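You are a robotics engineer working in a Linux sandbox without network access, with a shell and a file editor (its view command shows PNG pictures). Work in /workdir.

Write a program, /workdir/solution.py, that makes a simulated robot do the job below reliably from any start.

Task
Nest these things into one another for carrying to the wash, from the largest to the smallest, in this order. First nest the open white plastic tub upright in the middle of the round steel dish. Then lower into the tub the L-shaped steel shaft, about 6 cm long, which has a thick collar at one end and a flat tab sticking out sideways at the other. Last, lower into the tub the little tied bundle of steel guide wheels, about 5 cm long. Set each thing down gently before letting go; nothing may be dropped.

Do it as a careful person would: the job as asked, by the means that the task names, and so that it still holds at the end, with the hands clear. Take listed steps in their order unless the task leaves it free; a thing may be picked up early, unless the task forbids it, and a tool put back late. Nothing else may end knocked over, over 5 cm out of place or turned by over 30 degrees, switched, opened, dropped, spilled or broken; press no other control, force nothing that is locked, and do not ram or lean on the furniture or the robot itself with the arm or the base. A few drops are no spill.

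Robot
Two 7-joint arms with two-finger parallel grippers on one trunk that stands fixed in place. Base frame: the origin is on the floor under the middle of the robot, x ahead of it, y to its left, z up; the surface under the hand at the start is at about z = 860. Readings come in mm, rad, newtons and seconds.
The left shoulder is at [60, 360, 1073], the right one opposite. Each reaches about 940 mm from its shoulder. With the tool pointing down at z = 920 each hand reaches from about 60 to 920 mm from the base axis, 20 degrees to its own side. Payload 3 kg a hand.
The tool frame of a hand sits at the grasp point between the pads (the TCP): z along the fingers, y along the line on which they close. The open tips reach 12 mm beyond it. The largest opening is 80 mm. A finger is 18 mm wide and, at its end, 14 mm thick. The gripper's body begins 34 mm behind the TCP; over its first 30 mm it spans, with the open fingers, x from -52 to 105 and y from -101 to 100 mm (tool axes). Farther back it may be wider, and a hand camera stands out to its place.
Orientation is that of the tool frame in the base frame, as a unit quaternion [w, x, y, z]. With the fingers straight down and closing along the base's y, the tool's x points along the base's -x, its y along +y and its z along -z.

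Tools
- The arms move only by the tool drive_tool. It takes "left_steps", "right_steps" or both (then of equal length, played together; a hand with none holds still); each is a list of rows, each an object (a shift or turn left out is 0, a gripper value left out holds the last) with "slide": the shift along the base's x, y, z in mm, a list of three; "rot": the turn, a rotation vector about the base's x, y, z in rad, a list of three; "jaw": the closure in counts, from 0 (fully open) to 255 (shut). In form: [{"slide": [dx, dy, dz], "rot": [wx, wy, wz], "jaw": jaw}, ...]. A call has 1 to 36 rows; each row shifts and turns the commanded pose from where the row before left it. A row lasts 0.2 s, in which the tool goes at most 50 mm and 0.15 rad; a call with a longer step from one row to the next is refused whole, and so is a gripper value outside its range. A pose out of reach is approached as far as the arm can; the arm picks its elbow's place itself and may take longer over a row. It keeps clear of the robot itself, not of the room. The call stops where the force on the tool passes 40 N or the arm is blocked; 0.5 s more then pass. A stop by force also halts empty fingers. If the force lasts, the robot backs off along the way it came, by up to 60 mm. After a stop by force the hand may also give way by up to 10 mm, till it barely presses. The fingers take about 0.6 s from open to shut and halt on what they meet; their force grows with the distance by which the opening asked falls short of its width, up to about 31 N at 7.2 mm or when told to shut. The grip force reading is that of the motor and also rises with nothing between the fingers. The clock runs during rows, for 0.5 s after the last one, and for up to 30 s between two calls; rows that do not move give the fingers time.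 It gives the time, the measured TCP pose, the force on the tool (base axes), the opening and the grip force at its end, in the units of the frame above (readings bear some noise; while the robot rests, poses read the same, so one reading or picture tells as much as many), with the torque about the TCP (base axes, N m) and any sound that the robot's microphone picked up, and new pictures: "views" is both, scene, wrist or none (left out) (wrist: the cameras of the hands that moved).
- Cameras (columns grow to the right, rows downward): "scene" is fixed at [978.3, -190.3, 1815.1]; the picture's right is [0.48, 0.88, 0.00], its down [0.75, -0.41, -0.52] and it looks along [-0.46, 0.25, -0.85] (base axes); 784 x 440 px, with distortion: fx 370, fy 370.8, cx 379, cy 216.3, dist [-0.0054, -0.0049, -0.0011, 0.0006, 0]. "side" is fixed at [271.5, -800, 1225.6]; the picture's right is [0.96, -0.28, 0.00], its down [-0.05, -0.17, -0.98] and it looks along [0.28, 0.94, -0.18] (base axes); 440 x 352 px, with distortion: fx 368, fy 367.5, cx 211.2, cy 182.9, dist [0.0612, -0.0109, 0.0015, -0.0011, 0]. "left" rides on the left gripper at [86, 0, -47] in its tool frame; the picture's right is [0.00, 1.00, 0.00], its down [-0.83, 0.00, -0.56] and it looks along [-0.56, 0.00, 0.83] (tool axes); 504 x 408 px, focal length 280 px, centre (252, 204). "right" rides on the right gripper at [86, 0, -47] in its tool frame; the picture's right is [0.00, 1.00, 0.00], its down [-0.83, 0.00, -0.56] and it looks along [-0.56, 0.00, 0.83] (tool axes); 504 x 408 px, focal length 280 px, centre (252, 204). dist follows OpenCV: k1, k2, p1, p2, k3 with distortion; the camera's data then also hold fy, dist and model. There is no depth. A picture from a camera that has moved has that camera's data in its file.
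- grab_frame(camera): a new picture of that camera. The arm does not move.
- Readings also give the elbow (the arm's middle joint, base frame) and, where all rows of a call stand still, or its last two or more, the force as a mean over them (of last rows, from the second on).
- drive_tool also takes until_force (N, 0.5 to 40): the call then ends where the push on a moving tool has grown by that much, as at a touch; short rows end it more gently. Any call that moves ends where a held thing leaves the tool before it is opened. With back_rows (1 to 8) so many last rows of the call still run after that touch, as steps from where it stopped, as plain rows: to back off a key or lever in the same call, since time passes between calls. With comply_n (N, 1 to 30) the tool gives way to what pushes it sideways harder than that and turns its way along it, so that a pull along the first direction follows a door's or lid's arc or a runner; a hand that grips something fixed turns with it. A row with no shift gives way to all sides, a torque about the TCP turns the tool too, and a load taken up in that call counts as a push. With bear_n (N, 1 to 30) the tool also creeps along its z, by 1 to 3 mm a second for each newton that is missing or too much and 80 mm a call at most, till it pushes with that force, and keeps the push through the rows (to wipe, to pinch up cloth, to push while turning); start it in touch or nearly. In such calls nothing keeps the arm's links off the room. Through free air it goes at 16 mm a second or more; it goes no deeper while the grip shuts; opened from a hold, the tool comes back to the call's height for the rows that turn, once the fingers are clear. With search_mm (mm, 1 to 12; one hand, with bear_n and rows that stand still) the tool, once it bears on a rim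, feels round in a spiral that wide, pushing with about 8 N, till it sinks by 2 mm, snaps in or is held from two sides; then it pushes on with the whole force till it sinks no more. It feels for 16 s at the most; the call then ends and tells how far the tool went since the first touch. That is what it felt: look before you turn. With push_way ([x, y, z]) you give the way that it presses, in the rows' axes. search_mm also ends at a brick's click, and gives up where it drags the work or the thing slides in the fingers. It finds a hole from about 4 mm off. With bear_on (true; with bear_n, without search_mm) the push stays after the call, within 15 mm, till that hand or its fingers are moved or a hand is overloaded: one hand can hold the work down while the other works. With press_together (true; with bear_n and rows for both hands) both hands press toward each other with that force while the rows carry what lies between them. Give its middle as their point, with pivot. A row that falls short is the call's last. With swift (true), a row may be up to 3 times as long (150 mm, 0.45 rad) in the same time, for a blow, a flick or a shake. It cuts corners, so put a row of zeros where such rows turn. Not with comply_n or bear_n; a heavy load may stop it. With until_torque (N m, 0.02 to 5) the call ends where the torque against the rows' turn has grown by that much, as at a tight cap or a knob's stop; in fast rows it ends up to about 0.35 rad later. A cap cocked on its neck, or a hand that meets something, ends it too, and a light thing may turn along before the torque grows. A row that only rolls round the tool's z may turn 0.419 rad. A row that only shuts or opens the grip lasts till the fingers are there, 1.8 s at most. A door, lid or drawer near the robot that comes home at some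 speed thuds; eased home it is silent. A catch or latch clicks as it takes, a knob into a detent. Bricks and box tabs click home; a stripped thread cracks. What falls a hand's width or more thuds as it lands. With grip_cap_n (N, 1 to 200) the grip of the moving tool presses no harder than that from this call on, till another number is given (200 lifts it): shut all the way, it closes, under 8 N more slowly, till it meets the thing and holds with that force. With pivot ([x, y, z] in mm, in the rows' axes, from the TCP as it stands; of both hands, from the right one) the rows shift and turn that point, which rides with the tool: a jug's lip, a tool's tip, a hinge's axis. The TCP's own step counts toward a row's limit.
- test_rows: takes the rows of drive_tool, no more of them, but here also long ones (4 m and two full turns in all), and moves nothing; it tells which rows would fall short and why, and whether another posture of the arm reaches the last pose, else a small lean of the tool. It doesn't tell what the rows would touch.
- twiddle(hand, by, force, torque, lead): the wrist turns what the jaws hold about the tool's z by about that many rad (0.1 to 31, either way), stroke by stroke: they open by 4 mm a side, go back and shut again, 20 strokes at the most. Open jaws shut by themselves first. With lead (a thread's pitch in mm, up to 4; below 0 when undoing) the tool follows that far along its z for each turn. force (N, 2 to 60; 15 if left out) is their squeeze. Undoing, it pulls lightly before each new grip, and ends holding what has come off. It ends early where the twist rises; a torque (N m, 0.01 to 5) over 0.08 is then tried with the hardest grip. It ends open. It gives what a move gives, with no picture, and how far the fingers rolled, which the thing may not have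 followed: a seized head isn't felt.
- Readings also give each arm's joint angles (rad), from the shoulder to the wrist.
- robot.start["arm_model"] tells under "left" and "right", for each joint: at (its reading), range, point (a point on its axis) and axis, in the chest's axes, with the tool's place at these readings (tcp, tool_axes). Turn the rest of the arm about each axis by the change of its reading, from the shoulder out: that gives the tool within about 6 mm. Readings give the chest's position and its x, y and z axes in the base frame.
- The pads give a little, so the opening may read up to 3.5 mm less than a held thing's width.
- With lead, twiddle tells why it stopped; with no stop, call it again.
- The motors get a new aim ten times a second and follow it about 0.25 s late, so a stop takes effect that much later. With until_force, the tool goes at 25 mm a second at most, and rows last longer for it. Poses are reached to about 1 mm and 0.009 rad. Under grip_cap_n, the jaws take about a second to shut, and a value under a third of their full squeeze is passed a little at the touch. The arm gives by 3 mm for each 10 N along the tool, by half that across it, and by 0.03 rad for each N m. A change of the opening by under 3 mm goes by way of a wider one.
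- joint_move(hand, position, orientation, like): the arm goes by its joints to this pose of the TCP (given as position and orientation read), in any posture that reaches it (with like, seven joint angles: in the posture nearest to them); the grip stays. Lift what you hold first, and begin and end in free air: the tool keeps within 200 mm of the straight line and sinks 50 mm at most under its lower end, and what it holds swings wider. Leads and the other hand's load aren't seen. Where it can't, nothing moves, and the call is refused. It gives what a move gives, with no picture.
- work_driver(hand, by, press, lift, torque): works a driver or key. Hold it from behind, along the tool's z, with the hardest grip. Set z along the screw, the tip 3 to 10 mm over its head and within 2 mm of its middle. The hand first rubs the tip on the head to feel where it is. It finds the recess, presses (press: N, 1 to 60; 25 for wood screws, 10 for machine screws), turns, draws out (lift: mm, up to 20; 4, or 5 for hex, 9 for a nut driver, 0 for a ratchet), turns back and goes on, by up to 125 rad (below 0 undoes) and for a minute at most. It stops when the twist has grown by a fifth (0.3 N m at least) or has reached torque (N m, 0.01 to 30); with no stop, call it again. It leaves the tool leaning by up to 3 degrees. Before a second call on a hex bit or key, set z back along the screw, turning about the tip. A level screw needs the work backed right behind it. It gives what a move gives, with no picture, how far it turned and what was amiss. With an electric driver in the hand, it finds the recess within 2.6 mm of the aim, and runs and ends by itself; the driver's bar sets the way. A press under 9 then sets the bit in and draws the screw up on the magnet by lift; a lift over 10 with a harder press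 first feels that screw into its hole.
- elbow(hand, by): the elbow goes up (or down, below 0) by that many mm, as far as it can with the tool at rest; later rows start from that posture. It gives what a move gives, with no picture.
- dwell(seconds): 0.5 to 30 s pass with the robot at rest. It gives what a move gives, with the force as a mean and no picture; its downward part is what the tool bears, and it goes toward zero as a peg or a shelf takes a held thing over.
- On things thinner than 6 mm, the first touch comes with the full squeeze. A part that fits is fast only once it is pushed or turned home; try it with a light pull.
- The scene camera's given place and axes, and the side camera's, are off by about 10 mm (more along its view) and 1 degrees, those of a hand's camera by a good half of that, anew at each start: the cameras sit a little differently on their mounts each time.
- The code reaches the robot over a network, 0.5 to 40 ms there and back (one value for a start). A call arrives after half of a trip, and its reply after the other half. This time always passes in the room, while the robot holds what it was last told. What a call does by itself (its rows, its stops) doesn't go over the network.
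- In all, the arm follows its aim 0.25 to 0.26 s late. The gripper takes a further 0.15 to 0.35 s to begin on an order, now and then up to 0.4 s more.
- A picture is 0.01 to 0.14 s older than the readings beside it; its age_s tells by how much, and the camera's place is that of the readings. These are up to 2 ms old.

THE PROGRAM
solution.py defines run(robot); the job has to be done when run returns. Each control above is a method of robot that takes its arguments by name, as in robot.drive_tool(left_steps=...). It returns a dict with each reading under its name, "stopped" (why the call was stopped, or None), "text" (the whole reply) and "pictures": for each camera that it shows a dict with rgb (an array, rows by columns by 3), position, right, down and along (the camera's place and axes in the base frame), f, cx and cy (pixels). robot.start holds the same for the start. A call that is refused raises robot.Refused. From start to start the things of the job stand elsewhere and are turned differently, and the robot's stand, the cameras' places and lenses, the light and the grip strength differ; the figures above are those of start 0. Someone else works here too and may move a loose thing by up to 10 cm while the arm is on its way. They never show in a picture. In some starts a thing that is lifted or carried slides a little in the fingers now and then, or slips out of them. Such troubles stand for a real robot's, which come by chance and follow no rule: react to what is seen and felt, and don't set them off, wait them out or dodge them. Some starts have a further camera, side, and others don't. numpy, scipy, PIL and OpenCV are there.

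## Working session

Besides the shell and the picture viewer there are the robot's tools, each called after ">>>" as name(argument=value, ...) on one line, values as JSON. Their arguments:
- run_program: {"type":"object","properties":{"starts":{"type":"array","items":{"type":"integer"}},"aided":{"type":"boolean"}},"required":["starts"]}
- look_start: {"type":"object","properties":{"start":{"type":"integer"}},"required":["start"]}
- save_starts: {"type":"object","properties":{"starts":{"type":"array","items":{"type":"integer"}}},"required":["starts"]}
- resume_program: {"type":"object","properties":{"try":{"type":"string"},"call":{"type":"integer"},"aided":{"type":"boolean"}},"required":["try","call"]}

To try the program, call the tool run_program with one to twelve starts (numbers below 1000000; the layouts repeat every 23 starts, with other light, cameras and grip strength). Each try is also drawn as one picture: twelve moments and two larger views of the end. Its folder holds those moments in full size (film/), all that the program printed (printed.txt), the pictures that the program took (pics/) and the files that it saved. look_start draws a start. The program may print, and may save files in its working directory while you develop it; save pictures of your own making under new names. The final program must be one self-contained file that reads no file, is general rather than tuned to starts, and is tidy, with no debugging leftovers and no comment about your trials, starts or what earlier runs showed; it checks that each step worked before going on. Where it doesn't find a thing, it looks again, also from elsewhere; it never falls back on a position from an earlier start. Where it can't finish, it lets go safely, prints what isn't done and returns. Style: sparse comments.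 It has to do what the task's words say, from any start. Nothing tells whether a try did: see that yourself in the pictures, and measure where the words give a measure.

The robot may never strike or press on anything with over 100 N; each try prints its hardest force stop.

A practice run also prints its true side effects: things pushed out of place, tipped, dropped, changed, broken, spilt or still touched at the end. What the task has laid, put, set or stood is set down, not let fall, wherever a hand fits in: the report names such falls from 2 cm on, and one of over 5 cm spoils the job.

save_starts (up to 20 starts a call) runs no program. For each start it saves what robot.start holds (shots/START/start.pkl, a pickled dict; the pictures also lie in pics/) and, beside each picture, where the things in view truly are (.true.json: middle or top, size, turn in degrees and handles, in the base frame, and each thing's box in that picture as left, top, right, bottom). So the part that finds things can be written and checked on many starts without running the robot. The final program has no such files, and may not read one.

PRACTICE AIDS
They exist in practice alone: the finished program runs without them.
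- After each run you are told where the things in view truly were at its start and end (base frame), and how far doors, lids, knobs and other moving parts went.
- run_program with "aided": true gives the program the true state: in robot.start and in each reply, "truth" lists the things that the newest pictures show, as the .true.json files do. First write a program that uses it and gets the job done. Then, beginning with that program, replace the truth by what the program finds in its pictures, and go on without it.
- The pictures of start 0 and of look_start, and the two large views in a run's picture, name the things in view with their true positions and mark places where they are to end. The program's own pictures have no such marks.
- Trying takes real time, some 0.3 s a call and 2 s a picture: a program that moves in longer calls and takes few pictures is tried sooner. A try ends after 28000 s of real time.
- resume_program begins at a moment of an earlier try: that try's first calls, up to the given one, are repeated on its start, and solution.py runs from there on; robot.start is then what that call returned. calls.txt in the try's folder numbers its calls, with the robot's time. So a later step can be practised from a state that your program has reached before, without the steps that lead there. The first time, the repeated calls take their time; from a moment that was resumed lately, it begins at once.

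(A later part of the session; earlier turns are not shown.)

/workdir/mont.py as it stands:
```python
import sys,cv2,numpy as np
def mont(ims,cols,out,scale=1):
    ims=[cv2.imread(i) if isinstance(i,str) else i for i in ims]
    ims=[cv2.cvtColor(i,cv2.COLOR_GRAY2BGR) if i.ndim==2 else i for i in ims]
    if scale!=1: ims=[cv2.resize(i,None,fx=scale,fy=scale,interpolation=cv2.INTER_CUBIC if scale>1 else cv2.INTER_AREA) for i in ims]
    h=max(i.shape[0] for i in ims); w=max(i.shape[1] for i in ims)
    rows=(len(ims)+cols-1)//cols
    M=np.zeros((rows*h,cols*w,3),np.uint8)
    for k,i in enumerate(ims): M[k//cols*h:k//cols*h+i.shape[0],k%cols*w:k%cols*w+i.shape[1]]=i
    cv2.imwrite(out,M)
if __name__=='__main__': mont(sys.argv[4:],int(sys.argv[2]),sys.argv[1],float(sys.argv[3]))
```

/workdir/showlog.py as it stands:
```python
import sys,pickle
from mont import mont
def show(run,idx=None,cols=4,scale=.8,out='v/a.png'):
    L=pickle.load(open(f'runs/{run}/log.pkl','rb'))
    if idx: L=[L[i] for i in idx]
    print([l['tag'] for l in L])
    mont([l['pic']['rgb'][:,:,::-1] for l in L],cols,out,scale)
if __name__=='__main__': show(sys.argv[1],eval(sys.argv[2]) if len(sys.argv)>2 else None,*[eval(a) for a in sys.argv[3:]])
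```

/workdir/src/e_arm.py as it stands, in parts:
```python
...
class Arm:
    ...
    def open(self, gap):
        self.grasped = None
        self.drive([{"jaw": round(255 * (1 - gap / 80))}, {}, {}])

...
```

```bash
cd /workdir; cut -c1-260 runs/007_start0/notes.txt; python3 showlog.py 007_start0
```

```text
1 l move<park<begin 1.4 [538.8, 256.2, 1259.3] 79.9 [1.1, -0.2, -0.5] [ 0.1 -0.2  0.1  1.8  0.   1.5  0.2]  
2 l move<park<begin 3.9 [379.0, 600.0, 1298.0] 79.9 [-1.2, 0.6, -0.4] [-0.2 -0.5 -0.3  1.9 -0.1  1.7  0.1]  
3 r move<calibrate<begin 6.4 [308.0, 61.8, 1280.1] 79.8 [0.1, 0.9, 0.8] [ 0.4 -0.2  0.6  1.8  0.1  1.6  0.9]  
4 PIC 0 look<calibrate<begin [('tub', [425.0, -8.0, 894.0], 23.0, 0), ('dish', [347.0, 283.0, 881.0], -86.0, 0), ('shaft', [904.0, -74.0, 869.0], -9.0, 7), ('wheels', [835.0, -70.0, 875.0], 97.0, 0)]
5 r move<calibrate<begin 8.4 [479.1, 0.3, 1131.0] 79.8 [-0.1, 0.2, -0.3] [ 0.3 -0.   0.4  1.9  0.   1.2  0.7]  
6 PIC 1 look<calibrate<begin []
7 r move<calibrate<begin 12.0 [559.5, 41.2, 1100.3] 79.8 [-0.5, 0.4, -0.4] [ 0.2  0.3  0.5  1.6 -0.1  1.2 -1. ]  
8 PIC 2 look<calibrate<begin []
9 r move<calibrate<begin 15.8 [619.7, 40.2, 1130.0] 79.8 [-0.1, 0.5, -0.4] [ 0.1  0.5  0.7  1.3 -0.3  1.4 -2.9]  
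10 PIC 3 look<calibrate<begin []
11 r move<calibrate<begin 17.3 [559.3, 30.1, 1081.2] 79.8 [-0.9, -0.4, 0.1] [-0.1  0.1  0.8  2.1 -0.1  0.5 -3. ]  
12 PIC 4 look<calibrate<begin []
13 r move<travel<overlook<locate_rim<nest_tub 23.3 [324.9, 235.2, 1108.6] 79.8 [0.1, 0.2, -0.4] [ 0.2  0.1  1.   2.1 -0.2  0.5 -3. ]  
14 PIC 5 look<overlook<locate_rim<nest_tub []
15 r move<travel<pick_tub<nest_tub 27.4 [388.1, -38.1, 1011.8] 28.5 [0.2, -1.1, 0.0] [-0.2 -0.4  1.   2.5  0.4  0.8 -1.9]  
16 PIC 6 look<pick_tub<nest_tub []
17 r move<travel<pick_tub<nest_tub 28.9 [390.2, -38.6, 965.4] 28.5 [-0.1, -0.1, -0.1] [-0.3 -0.3  1.1  2.5  0.4  0.7 -1.8]  
18 PIC 7 look<pick_tub<nest_tub [('tub', [434.0, -74.0, 894.0], 22.0, 0)]
19 r move<travel<pick_tub<nest_tub 30.3 [394.4, -96.0, 964.0] 28.5 [-0.7, -0.5, -0.3] [-0.2 -0.4  0.9  2.6  0.5  0.7 -1.9]  
20 PIC 8 look<pick_tub<nest_tub [('tub', [438.0, -106.0, 894.0], 23.0, 0)]
21 r move<travel<pick_tub<nest_tub 31.4 [396.5, -128.3, 965.2] 28.5 [1.1, -0.1, 0.5] [-0.2 -0.4  0.9  2.7  0.5  0.7 -1.9]  
22 PIC 9 look<pick_tub<nest_tub []
23 r move<shift<settle<pick_tub<nest_tub 32.7 [398.1, -132.6, 947.8] 28.5 [0.2, 0.2, 0.1] [-0.3 -0.4  0.9  2.7  0.5  0.6 -1.9]  
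24 r move<shift<settle<pick_tub<nest_tub 33.5 [397.4, -131.2, 949.0] 28.5 [0.3, -0.2, 0.1] [-0.2 -0.4  0.9  2.7  0.5  0.6 -1.9]  
25 r feel_down<pick_tub<nest_tub 35.2 [397.1, -131.7, 920.7] 28.5 [-0.7, 0.3, -0.1] [-0.3 -0.3  1.   2.7  0.5  0.5 -1.9]  
26 r close<pick_tub<nest_tub 36.1 [397.1, -131.6, 920.8] 2.8 [0.4, -0.2, -0.5] [-0.3 -0.3  1.   2.7  0.5  0.5 -1.9]  
27 r close<pick_tub<nest_tub 36.8 [397.1, -131.7, 920.8] 2.8 [0.7, 0.6, 0.1] [-0.3 -0.3  1.   2.7  0.5  0.5 -1.9]  
28 r move<rise<nest_tub 38.1 [396.3, -130.8, 983.5] 2.7 [0.0, -0.6, -1.4] [-0.2 -0.5  0.8  2.7  0.5  0.8 -1.9]  
29 r move<nest_tub 41.5 [327.1, 238.4, 981.4] 2.7 [0.6, -0.9, -1.9] [ 0.3  0.6  1.   1.8 -0.6  1.  -1.2]  
30 PIC 10 look<nest_tub [('tub', [349.0, 281.0, 954.0], 53.0, 0)]
# held tub [-0.37 -1.05  3.78  0.01  0.03] 0.3679291009902954
31 r move<nest_tub 43.3 [326.1, 238.8, 950.6] 2.7 [-1.0, 0.3, -2.3] [ 0.3  0.6  0.9  1.8 -0.7  0.9 -1.1]  
32 r move<shift<settle<nest_tub 44.0 [327.2, 238.3, 944.4] 2.7 [0.4, -0.2, -1.6] [ 0.3  0.6  0.9  1.8 -0.7  0.9 -1.1]  
33 r feel_down<nest_tub 46.0 [327.0, 238.5, 934.8] 2.7 [0.4, -0.2, -1.7] [ 0.3  0.7  0.9  1.8 -0.7  0.9 -1.1] stopped in row 7 (right hand): the force on the tool changed by as much as was asked; the commanded pose now l 
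# tub down True [ 0.19  0.34 -0.5 ]
34 r open<nest_tub 47.3 [326.9, 238.5, 934.9] 23.6 [-0.6, 0.4, 0.3] [ 0.3  0.7  0.9  1.8 -0.7  0.9 -1.1]  
35 r move<shift<nest_tub 48.6 [325.0, 235.2, 978.9] 23.6 [-0.2, 0.1, 0.1] [ 0.3  0.6  1.   1.8 -0.6  1.  -1.2]  
36 r move<travel<overlook<nest_tub 52.0 [329.2, 238.2, 1036.4] 79.7 [-0.2, 0.9, -0.3] [-0.1  0.6  1.3  2.1 -1.1  0.6 -2.4]  
37 PIC 11 look<overlook<nest_tub [('tub', [348.0, 281.0, 908.0], 53.0, 0)]
# nested [349.46 281.57 941.27] [347.94 283.26 904.68]
38 r move<travel<overlook<locate_part<nest_part 55.8 [787.9, -124.0, 1034.5] 79.7 [-0.4, 0.1, 0.4] [-0.5  0.7  1.   1.6 -1.   0.6 -2.6]  
39 PIC 12 look<overlook<locate_part<nest_part []
# see shaft [(array([885.54, -78.17,   6.01]), 0.61)] [0.34]
# see wheels [(array([837.35, -70.19,   1.62]), 0.69)] [0.27]
# choice namespace(style=(0, 0, 22, 12), overlap=-1.3582263657820022, direct=True)
40 r move<travel<pick_part<nest_part 60.0 [879.5, -78.6, 927.4] 35.5 [-0.4, -1.1, 1.1] [-0.   1.2  0.8  0.9 -0.9  0.9 -2.2]  
41 PIC 13 look<pick_part<nest_part []
# see shaft [(array([884.62, -78.66,   6.01]), 0.69)] [0.32]
42 r move<pick_part<nest_part 62.1 [879.4, -79.0, 899.4] 35.5 [0.0, 0.6, -0.2] [-0.   1.2  0.7  0.9 -0.9  0.8 -2.2]  
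43 r move<shift<settle<pick_part<nest_part 62.8 [879.9, -78.1, 898.5] 35.5 [-0.3, 0.1, -0.1] [-0.   1.2  0.7  0.9 -0.9  0.8 -2.2]  
44 r feel_down<pick_part<nest_part 65.5 [879.0, -78.0, 880.9] 35.5 [-0.3, 0.0, 0.2] [-0.   1.3  0.7  0.9 -0.9  0.8 -2.2] stopped in row 11 (right hand): the force on the tool changed by as much as was asked; the commanded pose now  
# pick shaft (0, 0, 22, 12) -1.3582263657820022 True [-0.4   0.9  -2.97]
45 PIC 14 look<pick_part<nest_part []
46 r move<shift<settle<pick_part<nest_part 66.3 [879.0, -78.1, 884.9] 35.5 [-0.5, 0.2, -0.7] [-0.   1.2  0.7  0.9 -0.9  0.8 -2.2]  
47 r close<pick_part<nest_part 67.4 [878.7, -78.9, 885.5] 0.0 [-0.2, 0.1, 0.0] [-0.   1.2  0.7  0.9 -0.9  0.8 -2.2]  
48 r close<pick_part<nest_part 68.1 [878.7, -78.8, 885.4] 0.0 [-0.7, 0.2, -1.8] [-0.   1.2  0.7  0.9 -0.9  0.8 -2.2]  
['look<calibrate<begin', 'look<calibrate<begin', 'look<calibrate<begin', 'look<calibrate<begin', 'look<calibrate<begin', 'look<overlook<locate_rim<nest_tub', 'look<pick_tub<nest_tub', 'look<pick_tub<nest_tub', 'look<pick_tub<nest_tub', 'look<pick_tub<nest_tub', 'look<nest_tub', 'look<overlook<nest_tub', 'look<overlook<locate_part<nest_part', 'look<pick_part<nest_part', 'look<pick_part<nest_part']
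```

```bash
cd /workdir; python3 showlog.py 007_start0 "[10,11,12,13,14]" 3 1.1; ls runs/007_start0 runs/007_start0/film
```

```text
['look<nest_tub', 'look<overlook<nest_tub', 'look<overlook<locate_part<nest_part', 'look<pick_part<nest_part', 'look<pick_part<nest_part']
runs/007_start0:
calls.txt
film
film.png
log.pkl
notes.txt
pics
printed.txt
solution.py

runs/007_start0/film:
00_0s.png
01_6s.png
02_12s.png
03_17s.png
04_23s.png
05_29s.png
06_42s.png
07_47s.png
08_56s.png
09_62s.png
10_67s.png
11_68s.png
```

View /workdir/v/a.png

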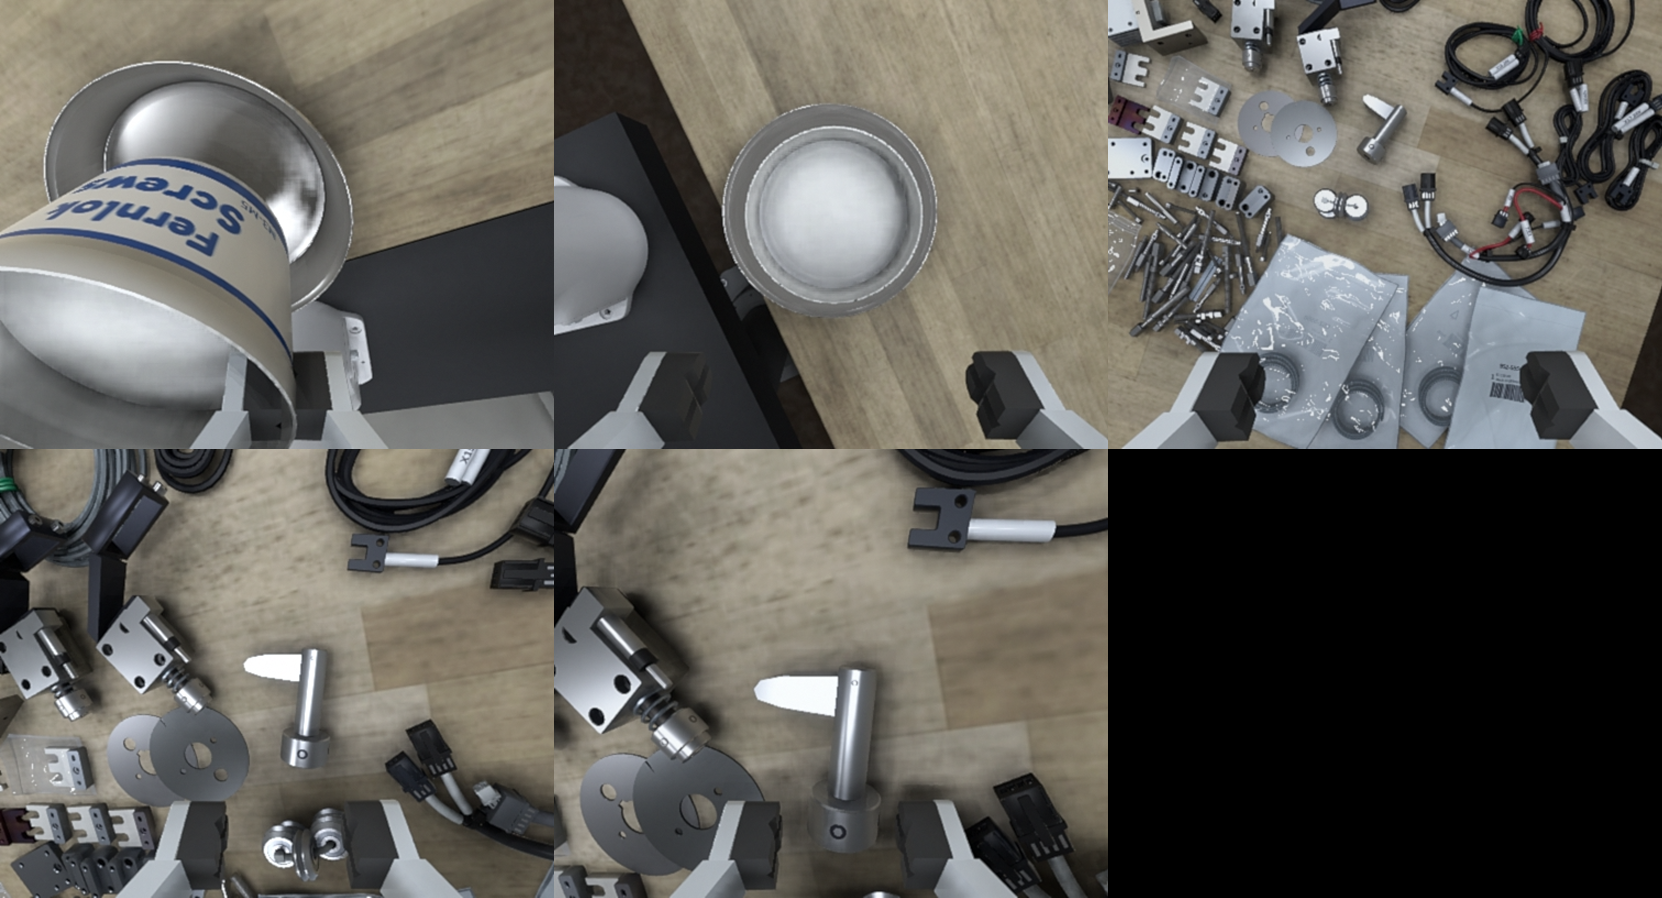

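```bash
cd /workdir; cut -c1-200 runs/007_start2/notes.txt | sed -n '12,200p' | sed 's/<nest_part//; s/<nest_tub//; s/stopped in row.*/STOP/'; python3 showlog.py 007_start2 "list(range(10,29))" 5 0.7
```

```text
12 PIC 4 look<calibrate<begin []
13 r move<travel<overlook<locate_rim 24.1 [441.6, 99.2, 1111.3] 80.1 [0.8, 0.9, -0.2] [-1.   0.2  1.9  2.2 -0.4  0.6 -2.9]  
14 PIC 5 look<overlook<locate_rim []
15 r move<travel<pick_tub 30.2 [344.1, -121.2, 1010.5] 27.8 [-0.6, 0.2, 0.7] [-1.8  0.6  2.5  2.7 -0.5  1.   0.3]  
16 PIC 6 look<pick_tub []
17 r move<travel<pick_tub 31.6 [346.7, -122.9, 965.1] 27.8 [-0.2, -0.3, 0.0] [-1.8  0.5  2.4  2.7 -0.5  0.8  0.3]  
18 PIC 7 look<pick_tub [('tub', [430.0, -131.0, 894.0], 175.0, 0)]
19 r move<travel<pick_tub 33.3 [395.9, -98.0, 964.1] 27.8 [0.6, -1.3, 0.0] [-1.7  0.3  2.3  2.6 -0.4  0.8  0.2]  
20 PIC 8 look<pick_tub []
21 r move<shift<settle<pick_tub 34.5 [395.7, -98.1, 950.0] 27.8 [0.7, 0.4, 0.1] [-1.6  0.2  2.3  2.6 -0.4  0.7  0.2]  
22 r move<shift<settle<pick_tub 35.3 [395.2, -95.9, 948.9] 27.8 [-0.7, -0.7, -0.2] [-1.6  0.2  2.3  2.6 -0.4  0.7  0.2]  
23 r feel_down<pick_tub 37.2 [396.0, -96.7, 919.4] 27.8 [0.9, -0.9, 0.3] [-1.6  0.1  2.3  2.6 -0.3  0.6  0.1]  
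24 r close<pick_tub 38.5 [396.1, -96.5, 919.7] 4.1 [1.1, 1.3, 0.9] [-1.6  0.1  2.3  2.6 -0.3  0.6  0.1]  
25 r close<pick_tub 39.2 [396.1, -96.6, 919.7] 4.1 [0.0, 0.8, 0.3] [-1.6  0.1  2.3  2.6 -0.3  0.6  0.1]  
26 r move<rise 40.6 [396.0, -97.0, 981.2] 4.0 [-0.3, -0.2, -1.7] [-1.7  0.3  2.4  2.6 -0.4  0.8  0.2]  
27 r move 43.9 [447.5, 105.5, 981.0] 4.0 [0.9, 0.1, -2.2] [-1.5 -0.3  2.4  2.   0.3  0.8 -1.7]  
28 PIC 9 look [('tub', [479.0, 141.0, 955.0], -91.0, 0)]
# held tub [-1.14 -1.46  3.9   0.02  0.04] 0.48147955536842346
29 r move 45.8 [446.8, 104.7, 947.1] 4.0 [-0.6, 0.7, -1.9] [-1.6 -0.4  2.4  2.1  0.3  0.7 -1.8]  
30 r move<shift<settle 46.5 [447.0, 104.1, 945.7] 4.0 [-0.1, -0.2, -1.4] [-1.6 -0.4  2.4  2.1  0.3  0.7 -1.8]  
31 r move<shift<settle 47.2 [446.8, 104.3, 944.3] 4.0 [-0.1, 0.4, -2.1] [-1.6 -0.4  2.4  2.1  0.3  0.7 -1.8]  
32 r feel_down 49.2 [447.8, 104.0, 934.0] 4.0 [0.8, 0.5, -1.3] [-1.6 -0.4  2.5  2.1  0.4  0.7 -1.8] STOP
# tub down True [ 0.89 -0.63 -0.53]
33 r open 50.8 [447.9, 104.0, 934.1] 24.4 [0.2, 0.2, -0.8] [-1.6 -0.4  2.5  2.1  0.4  0.7 -1.8]  
34 r move<shift 52.3 [444.8, 102.0, 979.4] 24.4 [-0.4, 0.8, -0.6] [-1.5 -0.3  2.4  2.   0.3  0.8 -1.7]  
35 r move<travel<overlook 56.0 [444.5, 98.5, 1041.1] 79.7 [-0.2, -0.8, 0.6] [-1.5 -0.   2.4  2.3  0.   0.3 -3.2]  
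36 PIC 10 look<overlook [('tub', [480.0, 139.0, 908.0], -91.0, 0)]
# nested [480.69 139.2  942.2 ] [480.01 141.77 905.55]
37 r move<travel<overlook<locate_part 59.5 [787.2, -124.2, 1035.8] 79.7 [0.7, -0.5, 0.1] [-2.3 -0.6  2.5  1.7  0.7  0.5 -3.6]  
38 PIC 11 look<overlook<locate_part []
# see shaft [(array([ 885.01, -179.21,    6.02]), 0.58)] [0.34]
# see wheels [(array([ 837.13, -169.37,    1.63]), 0.69)] [0.33]
# choice namespace(style=(0, -12, 22, 0), overlap=-4.0, direct=True)
39 r move<travel<pick_part 64.0 [880.1, -177.4, 925.5] 35.1 [-0.2, 0.2, 0.2] [-2.5 -1.2  2.3  0.9  0.6  1.  -2.6]  
40 PIC 12 look<pick_part []
# see shaft [(array([ 884.71, -178.56,    6.01]), 0.71)] [0.32]
41 r move<pick_part 66.4 [880.6, -176.9, 896.5] 35.1 [-0.9, 0.4, 0.1] [-2.5 -1.2  2.3  0.9  0.6  0.9 -2.6]  
42 r move<shift<settle<pick_part 67.1 [880.1, -176.9, 894.2] 35.1 [1.1, -0.7, -0.1] [-2.5 -1.2  2.3  0.9  0.6  0.9 -2.6]  
43 r feel_down<pick_part 70.0 [879.3, -176.1, 874.7] 35.1 [0.1, 0.5, 0.6] [-2.5 -1.3  2.3  0.9  0.6  0.9 -2.6] STOP
# pick shaft (0, -12, 22, 0) -4.0 True [-0.84  0.52 -5.09]
44 PIC 13 look<pick_part []
45 r move<shift<settle<pick_part 70.8 [880.4, -177.3, 879.6] 35.1 [-0.2, 1.5, -0.3] [-2.5 -1.3  2.3  0.9  0.6  0.9 -2.6]  
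46 r close<pick_part 72.0 [880.4, -177.4, 879.7] 20.1 [-0.3, 0.7, 0.0] [-2.5 -1.3  2.3  0.9  0.6  0.9 -2.6]  
47 r close<pick_part 72.7 [880.4, -177.4, 879.7] 20.1 [0.5, 0.1, 0.4] [-2.5 -1.3  2.3  0.9  0.6  0.9 -2.6]  
# closed 20.1 [ 0.26 -0.78 -0.09]
48 PIC 14 look<pick_part [('shaft', [903.0, -178.0, 869.0], -21.0, 6)]
49 r move<rise<pick_part 74.1 [880.7, -177.1, 934.7] 20.1 [0.2, -0.2, 0.2] [-2.5 -1.2  2.3  0.9  0.6  1.  -2.6]  
50 PIC 15 look<pick_part [('shaft', [904.0, -178.0, 924.0], -21.0, 6)]
51 r move<lower_part 82.1 [607.0, 28.8, 992.2] 20.1 [0.0, -0.3, -1.2] [-1.5 -1.1  1.7  1.6  1.1  1.4  1.9]  
52 r move<lower_part 83.3 [592.8, 39.4, 994.2] 20.1 [0.1, -0.2, -0.1] [-1.6 -1.6  1.3  1.6  1.6  1.8  2.1]  ['right hand out of reach, approached as far as the arm can: row 3 (row 3: joint 7
53 r move<lower_part 91.0 [504.7, 106.9, 994.7] 20.1 [0.1, -0.5, -0.3] [-1.3 -1.3  1.5  1.7  1.3  1.6 -2.3]  
54 r move<lower_part 94.2 [473.0, 130.9, 993.8] 20.1 [-0.3, 0.1, -0.4] [-1.3 -0.7  2.   1.8  0.7  1.2 -3.6]  
55 PIC 16 look<lower_part [('shaft', [473.0, 149.0, 976.0], 63.0, 28)]
56 r move<travel<overlook<locate_rim<lower_part 96.2 [445.0, 98.5, 1108.2] 20.1 [1.1, -0.3, -0.5] [-0.4 -0.2  1.2  2.2  0.4  0.5 -3.4]  
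57 PIC 17 look<overlook<locate_rim<lower_part [('shaft', [451.0, 121.0, 1100.0], 57.0, 1)]
58 r move<lower_part 98.3 [474.6, 132.8, 995.4] 20.1 [-0.6, -0.8, -0.3] [ 0.   0.6  1.   1.8 -0.5  1.1 -2.9]  
59 PIC 18 look<lower_part [('shaft', [475.0, 151.0, 978.0], 64.0, 28)]
60 r move<travel<overlook<locate_rim<lower_part 100.3 [445.8, 100.5, 1108.1] 20.1 [0.2, -1.2, -0.9] [-0.3 -0.2  1.2  2.2  0.3  0.5 -3.3]  
61 PIC 19 look<overlook<locate_rim<lower_part [('shaft', [452.0, 123.0, 1100.0], 57.0, 0)]
62 r move<lower_part 102.5 [471.4, 130.8, 995.4] 20.1 [-0.3, 0.7, 0.4] [ 0.   0.6  1.   1.8 -0.5  1.1 -2.9]  
63 PIC 20 look<lower_part [('shaft', [472.0, 149.0, 978.0], 64.0, 28)]
64 r move<travel<overlook<locate_rim<lower_part 104.5 [443.9, 98.8, 1107.4] 20.1 [0.0, -0.2, -0.3] [-0.4 -0.2  1.2  2.2  0.4  0.5 -3.4]  
65 PIC 21 look<overlook<locate_rim<lower_part [('shaft', [450.0, 121.0, 1099.0], 57.0, 0)]
66 r move<lower_part 106.8 [473.0, 130.8, 994.3] 20.1 [0.7, -0.2, 0.0] [-1.5 -0.5  2.2  1.8  0.5  1.1 -3.5]  
67 PIC 22 look<lower_part [('shaft', [473.0, 149.0, 977.0], 64.0, 28)]
68 r move<travel<overlook<locate_rim<lower_part 108.7 [443.0, 98.8, 1107.3] 20.1 [0.9, 0.3, 0.2] [-1.1  0.2  2.   2.2 -0.3  0.5 -2.9]  
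69 PIC 23 look<overlook<locate_rim<lower_part [('shaft', [449.0, 121.0, 1099.0], 57.0, 1)]
70 r move<shift<settle<lower_part 112.9 [475.5, 129.6, 983.6] 20.1 [-0.2, -0.3, -1.1] [-1.4 -0.3  2.3  2.1  0.7  0.3 -3.6]  
71 r move<shift<settle<lower_part 113.6 [474.4, 130.1, 984.5] 20.1 [0.1, -0.4, -0.1] [-1.4 -0.3  2.3  2.2  0.7  0.3 -3.6]  
72 r feel_down<lower_part 116.5 [473.6, 129.9, 927.1] 20.1 [-1.0, 0.0, -1.0] [-1.7 -0.4  2.7  2.2  0.7  0.2 -3.7]  
73 r feel_down<lower_part 117.5 [473.9, 129.9, 926.4] 20.1 [0.3, 1.1, 0.0] [-1.7 -0.4  2.7  2.2  0.7  0.2 -3.7] STOP
# lower shaft [-6.78 -9.9   0.  ] 0.970459305362902 [0. 0. 0.] 35.28051379659203 True [ 0.02  0.6  10.48] [ 0.02  0.6  16.77]
74 PIC 24 look<lower_part [('tub', [479.0, 139.0, 908.0], -90.0, 0), ('shaft', [480.0, 153.0, 918.0], 57.0, 1)]
75 r open<lower_part 119.1 [473.9, 130.0, 926.6] 26.0 [0.3, -0.3, 0.3] [-1.7 -0.4  2.7  2.2  0.7  0.2 -3.7]  
76 PIC 25 look<lower_part [('tub', [479.0, 137.0, 908.0], -89.0, 0), ('shaft', [482.0, 149.0, 887.0], 79.0, 7)]
77 r move<shift<lower_part 120.8 [474.2, 129.1, 992.1] 26.0 [0.3, -0.2, -0.3] [-1.6 -0.3  2.5  2.2  0.4  0.3 -3.5]  
78 r move<travel<overlook<lower_part 122.1 [444.8, 96.7, 999.3] 79.9 [-0.1, -0.5, -0.3] [-1.5 -0.1  2.4  2.3  0.3  0.2 -3.4]  
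79 PIC 26 look<overlook<lower_part []
80 r move<travel<overlook<locate_part 124.8 [793.6, -182.4, 1032.7] 79.9 [0.0, 0.3, -0.2] [-2.3 -0.6  2.4  1.7  0.8  0.4 -3.6]  
81 PIC 27 look<overlook<locate_part []
# see wheels [(array([ 836.93, -170.3 ,    1.65]), 0.64)] [0.28]
# choice namespace(style=(1, 0, 0, 0), overlap=-21.0, direct=True)
82 r move<travel<pick_part 128.1 [836.7, -171.1, 940.0] 20.0 [-1.3, -0.3, 0.1] [-2.7 -1.2  2.5  0.7  0.6  1.4 -3.1]  
83 PIC 28 look<pick_part []
# see wheels [(array([ 837.76, -170.14,    1.67]), 0.81)] []
84 r move<pick_part 130.4 [836.6, -170.7, 910.2] 20.0 [-0.6, 0.3, 0.3] [-2.6 -1.2  2.4  0.7  0.7  1.4 -3.2]  
85 r move<shift<settle<pick_part 131.1 [838.3, -169.8, 907.6] 20.0 [0.8, 0.5, 0.3] [-2.6 -1.3  2.4  0.7  0.7  1.4 -3.2]  
86 r feel_down<pick_part 134.2 [839.5, -170.6, 888.3] 20.0 [-0.6, 0.0, 0.1] [-2.6 -1.3  2.4  0.6  0.8  1.4 -3.2] STOP
# pick wheels (1, 0, 0, 0) -21.0 True [ 1.74 -0.46 -5.99]
87 PIC 29 look<pick_part [('wheels', [835.0, -170.0, 874.0], 97.0, 0)]
88 r move<shift<settle<pick_part 135.0 [837.4, -170.9, 890.6] 20.0 [0.2, -0.6, 0.7] [-2.6 -1.3  2.4  0.7  0.8  1.4 -3.2]  
89 r close<pick_part 136.3 [837.3, -171.0, 890.8] 7.4 [-0.5, 0.4, 0.3] [-2.6 -1.3  2.4  0.7  0.8  1.4 -3.2]  
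90 r close<pick_part 137.1 [837.3, -171.0, 890.8] 7.4 [0.6, -0.2, 1.0] [-2.6 -1.3  2.4  0.7  0.8  1.4 -3.2]  
# closed 7.4 [-0.46 -0.86 -3.49]
91 PIC 30 look<pick_part [('wheels', [835.0, -171.0, 875.0], 97.0, 1)]
92 r move<rise<pick_part 138.4 [834.1, -170.1, 946.5] 7.4 [0.0, 0.2, -0.4] [-2.6 -1.2  2.3  0.7  0.7  1.5 -3.2]  
93 PIC 31 look<pick_part [('wheels', [832.0, -170.0, 930.0], 97.0, 1)]
94 r move<lower_part 157.1 [625.3, 13.0, 984.9] 7.4 [0.3, -0.6, -0.4] [-1.6 -1.1  1.7  1.6  1.1  1.5  1.4]  
95 r move<lower_part 159.1 [591.1, 43.8, 991.2] 7.4 [-0.8, -0.3, -0.1] [-1.5 -1.5  1.4  1.6  1.5  1.8  2.1]  ['right hand out of reach, approached as far as the arm can: row 7 (row 7: joint 
96 r move<lower_part 166.8 [509.8, 114.5, 994.7] 7.4 [-0.1, -0.4, -0.4] [-1.3 -1.2  1.5  1.6  1.2  1.6 -2.3]  
97 r move<lower_part 170.0 [481.0, 139.3, 996.0] 7.4 [0.1, -0.2, -0.6] [-1.4 -0.7  2.   1.7  0.7  1.2 -3.6]  
98 PIC 32 look<lower_part [('wheels', [479.0, 138.0, 980.0], 147.0, 2)]
99 r move<shift<settle<lower_part 171.4 [479.7, 138.7, 979.2] 7.4 [0.0, -0.5, -0.5] [-1.4 -0.7  2.   1.7  0.7  1.2 -3.7]  
100 r feel_down<lower_part 174.3 [479.3, 139.0, 929.7] 7.4 [0.0, -0.4, 0.5] [-1.5 -0.7  2.2  1.8  0.7  1.  -3.6] STOP
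101 r feel_down<lower_part 175.3 [479.3, 139.0, 929.7] 7.4 [0.2, 0.0, 0.5] [-1.5 -0.7  2.2  1.8  0.7  1.  -3.6] STOP
# lower wheels [-0.11  2.5   0.  ] 0.9704907015474982 [0. 0. 0.] 32.0564543215279 True [-0.63  0.37 18.53] [-0.63  0.37 21.58]
102 PIC 33 look<lower_part [('shaft', [482.0, 147.0, 888.0], 79.0, 0), ('wheels', [478.0, 138.0, 914.0], 147.0, 2)]
103 r open<lower_part 176.9 [479.0, 138.3, 930.0] 13.5 [0.2, -0.4, -0.2] [-1.5 -0.7  2.2  1.8  0.7  1.  -3.6]  
104 PIC 34 look<lower_part [('shaft', [484.0, 148.0, 889.0], 79.0, 9), ('wheels', [480.0, 139.0, 912.0], 146.0, 10)]
105 r move<shift<lower_part 178.7 [479.3, 138.8, 994.0] 13.5 [0.2, -0.3, -0.3] [-1.4 -0.6  2.1  1.7  0.6  1.1 -3.6]  
106 r move<travel<overlook<lower_part 180.2 [444.3, 93.2, 1000.0] 79.9 [-0.1, 0.4, -0.4] [-1.2 -0.2  2.1  2.3  0.5  0.3 -3.5]  
107 PIC 35 look<overlook<lower_part [('shaft', [487.0, 147.0, 891.0], 81.0, 25), ('wheels', [484.0, 154.0, 899.0], 177.0, 69)]
['look<overlook<nest_tub', 'look<overlook<locate_part<nest_part', 'look<pick_part<nest_part', 'look<pick_part<nest_part', 'look<pick_part<nest_part', 'look<pick_part<nest_part', 'look<lower_part<nest_part', 'look<overlook<locate_rim<lower_part<nest_part', 'look<lower_part<nest_part', 'look<overlook<locate_rim<lower_part<nest_part', 'look<lower_part<nest_part', 'look<overlook<locate_rim<lower_part<nest_part', 'look<lower_part<nest_part', 'look<overlook<locate_rim<lower_part<nest_part', 'look<lower_part<nest_part', 'look<lower_part<nest_part', 'look<overlook<lower_part<nest_part', 'look<overlook<locate_part<nest_part', 'look<pick_part<nest_part']
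```

```bash
cd /workdir; python3 showlog.py 007_start2 "[13,14,15,16,24,25,26,28,29,30,31,32,33,34,35]" 5 0.75; python3 -c "
import pickle;s=pickle.load(open('shots/0/start.pkl','rb'));print(s['arm_model']['right']['range'],s['arm_model']['left']['range'])"; cat kin.py
```

```text
['look<pick_part<nest_part', 'look<pick_part<nest_part', 'look<pick_part<nest_part', 'look<lower_part<nest_part', 'look<lower_part<nest_part', 'look<lower_part<nest_part', 'look<overlook<lower_part<nest_part', 'look<pick_part<nest_part', 'look<pick_part<nest_part', 'look<pick_part<nest_part', 'look<pick_part<nest_part', 'look<lower_part<nest_part', 'look<lower_part<nest_part', 'look<lower_part<nest_part', 'look<overlook<lower_part<nest_part']
[[-2.86234, 2.86234], [-1.72788, 1.72788], [-2.86234, 2.86234], [0.10472, 3.03687], [-2.86234, 2.86234], [-0.57596, 3.12414], [-3.64774, 2.07694]] [[-2.86234, 2.86234], [-1.72788, 1.72788], [-2.86234, 2.86234], [0.10472, 3.03687], [-2.86234, 2.86234], [-0.57596, 3.12414], [-3.64774, 2.07694]]
import numpy as np,pickle
from vis0 import turn
def chain(model,q):
    R=np.eye(3); t=np.array([0,0,1073.]); P=[];A=[]
    for p,a,d in zip(np.array(model['point']),np.array(model['axis']),np.array(q)-model['at']):
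        P.append(R@p+t); A.append(R@a); r=turn(a*d); t=t+R@(p-r@p); R=R@r
    return np.array(P),np.array(A),R@model['tcp']+t,R@np.array(model['tool_axes']).T
```

View /workdir/v/a.png

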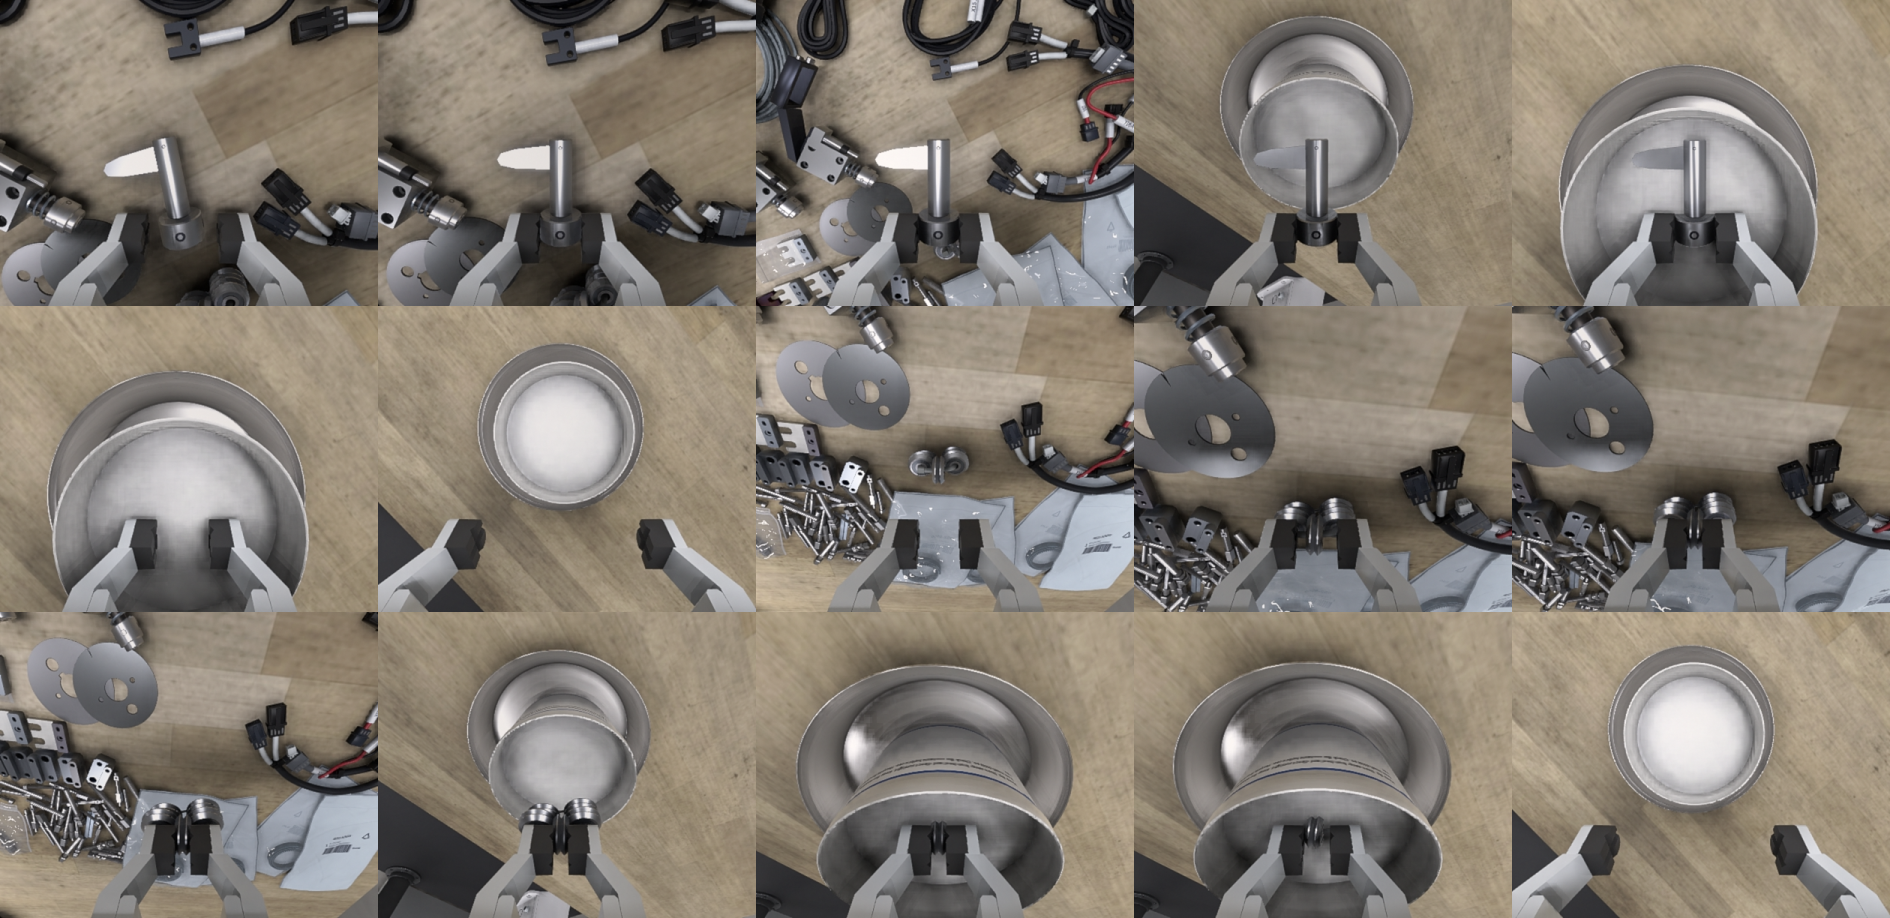

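```bash
cd /workdir; python3 -c "
import pickle,cv2
from mont import mont
L=pickle.load(open('runs/007_start2/log.pkl','rb'))
ims=[L[i]['pic']['rgb'][:,:,::-1] for i in (10,26,35)]
ims=[i[20:300,110:390] for i in ims]+[L[i]['pic']['rgb'][:,:,::-1][120:400,110:390] for i in (24,25,34)]
mont(ims,3,'v/a.png',2)
print(L[35]['truth'])
"; cat runs/007_start2/printed.txt | tail -20
```

```text
{'tub': {'name': 'screw tub', 'centre': [479.0, 137.0, 908.0], 'size': [102.0, 102.0, 67.0], 'yaw': -89.0, 'tilt': 0, 'foot_top_z': [874.0, 941.0]}, 'dish': {'name': 'steel parts dish', 'centre': [479.0, 142.0, 881.0], 'size': [150.0, 146.0, 42.0], 'yaw': -50.0, 'tilt': 0, 'foot_top_z': [860.0, 902.0]}, 'shaft': {'name': 'flag shaft', 'centre': [487.0, 147.0, 891.0], 'size': [51.0, 38.0, 21.0], 'yaw': 81.0, 'tilt': 25, 'foot_top_z': [872.0, 910.0]}, 'wheels': {'name': 'tied guide wheels', 'centre': [484.0, 154.0, 899.0], 'size': [45.0, 25.0, 29.0], 'yaw': 177.0, 'tilt': 69, 'foot_top_z': [871.0, 928.0]}}
```

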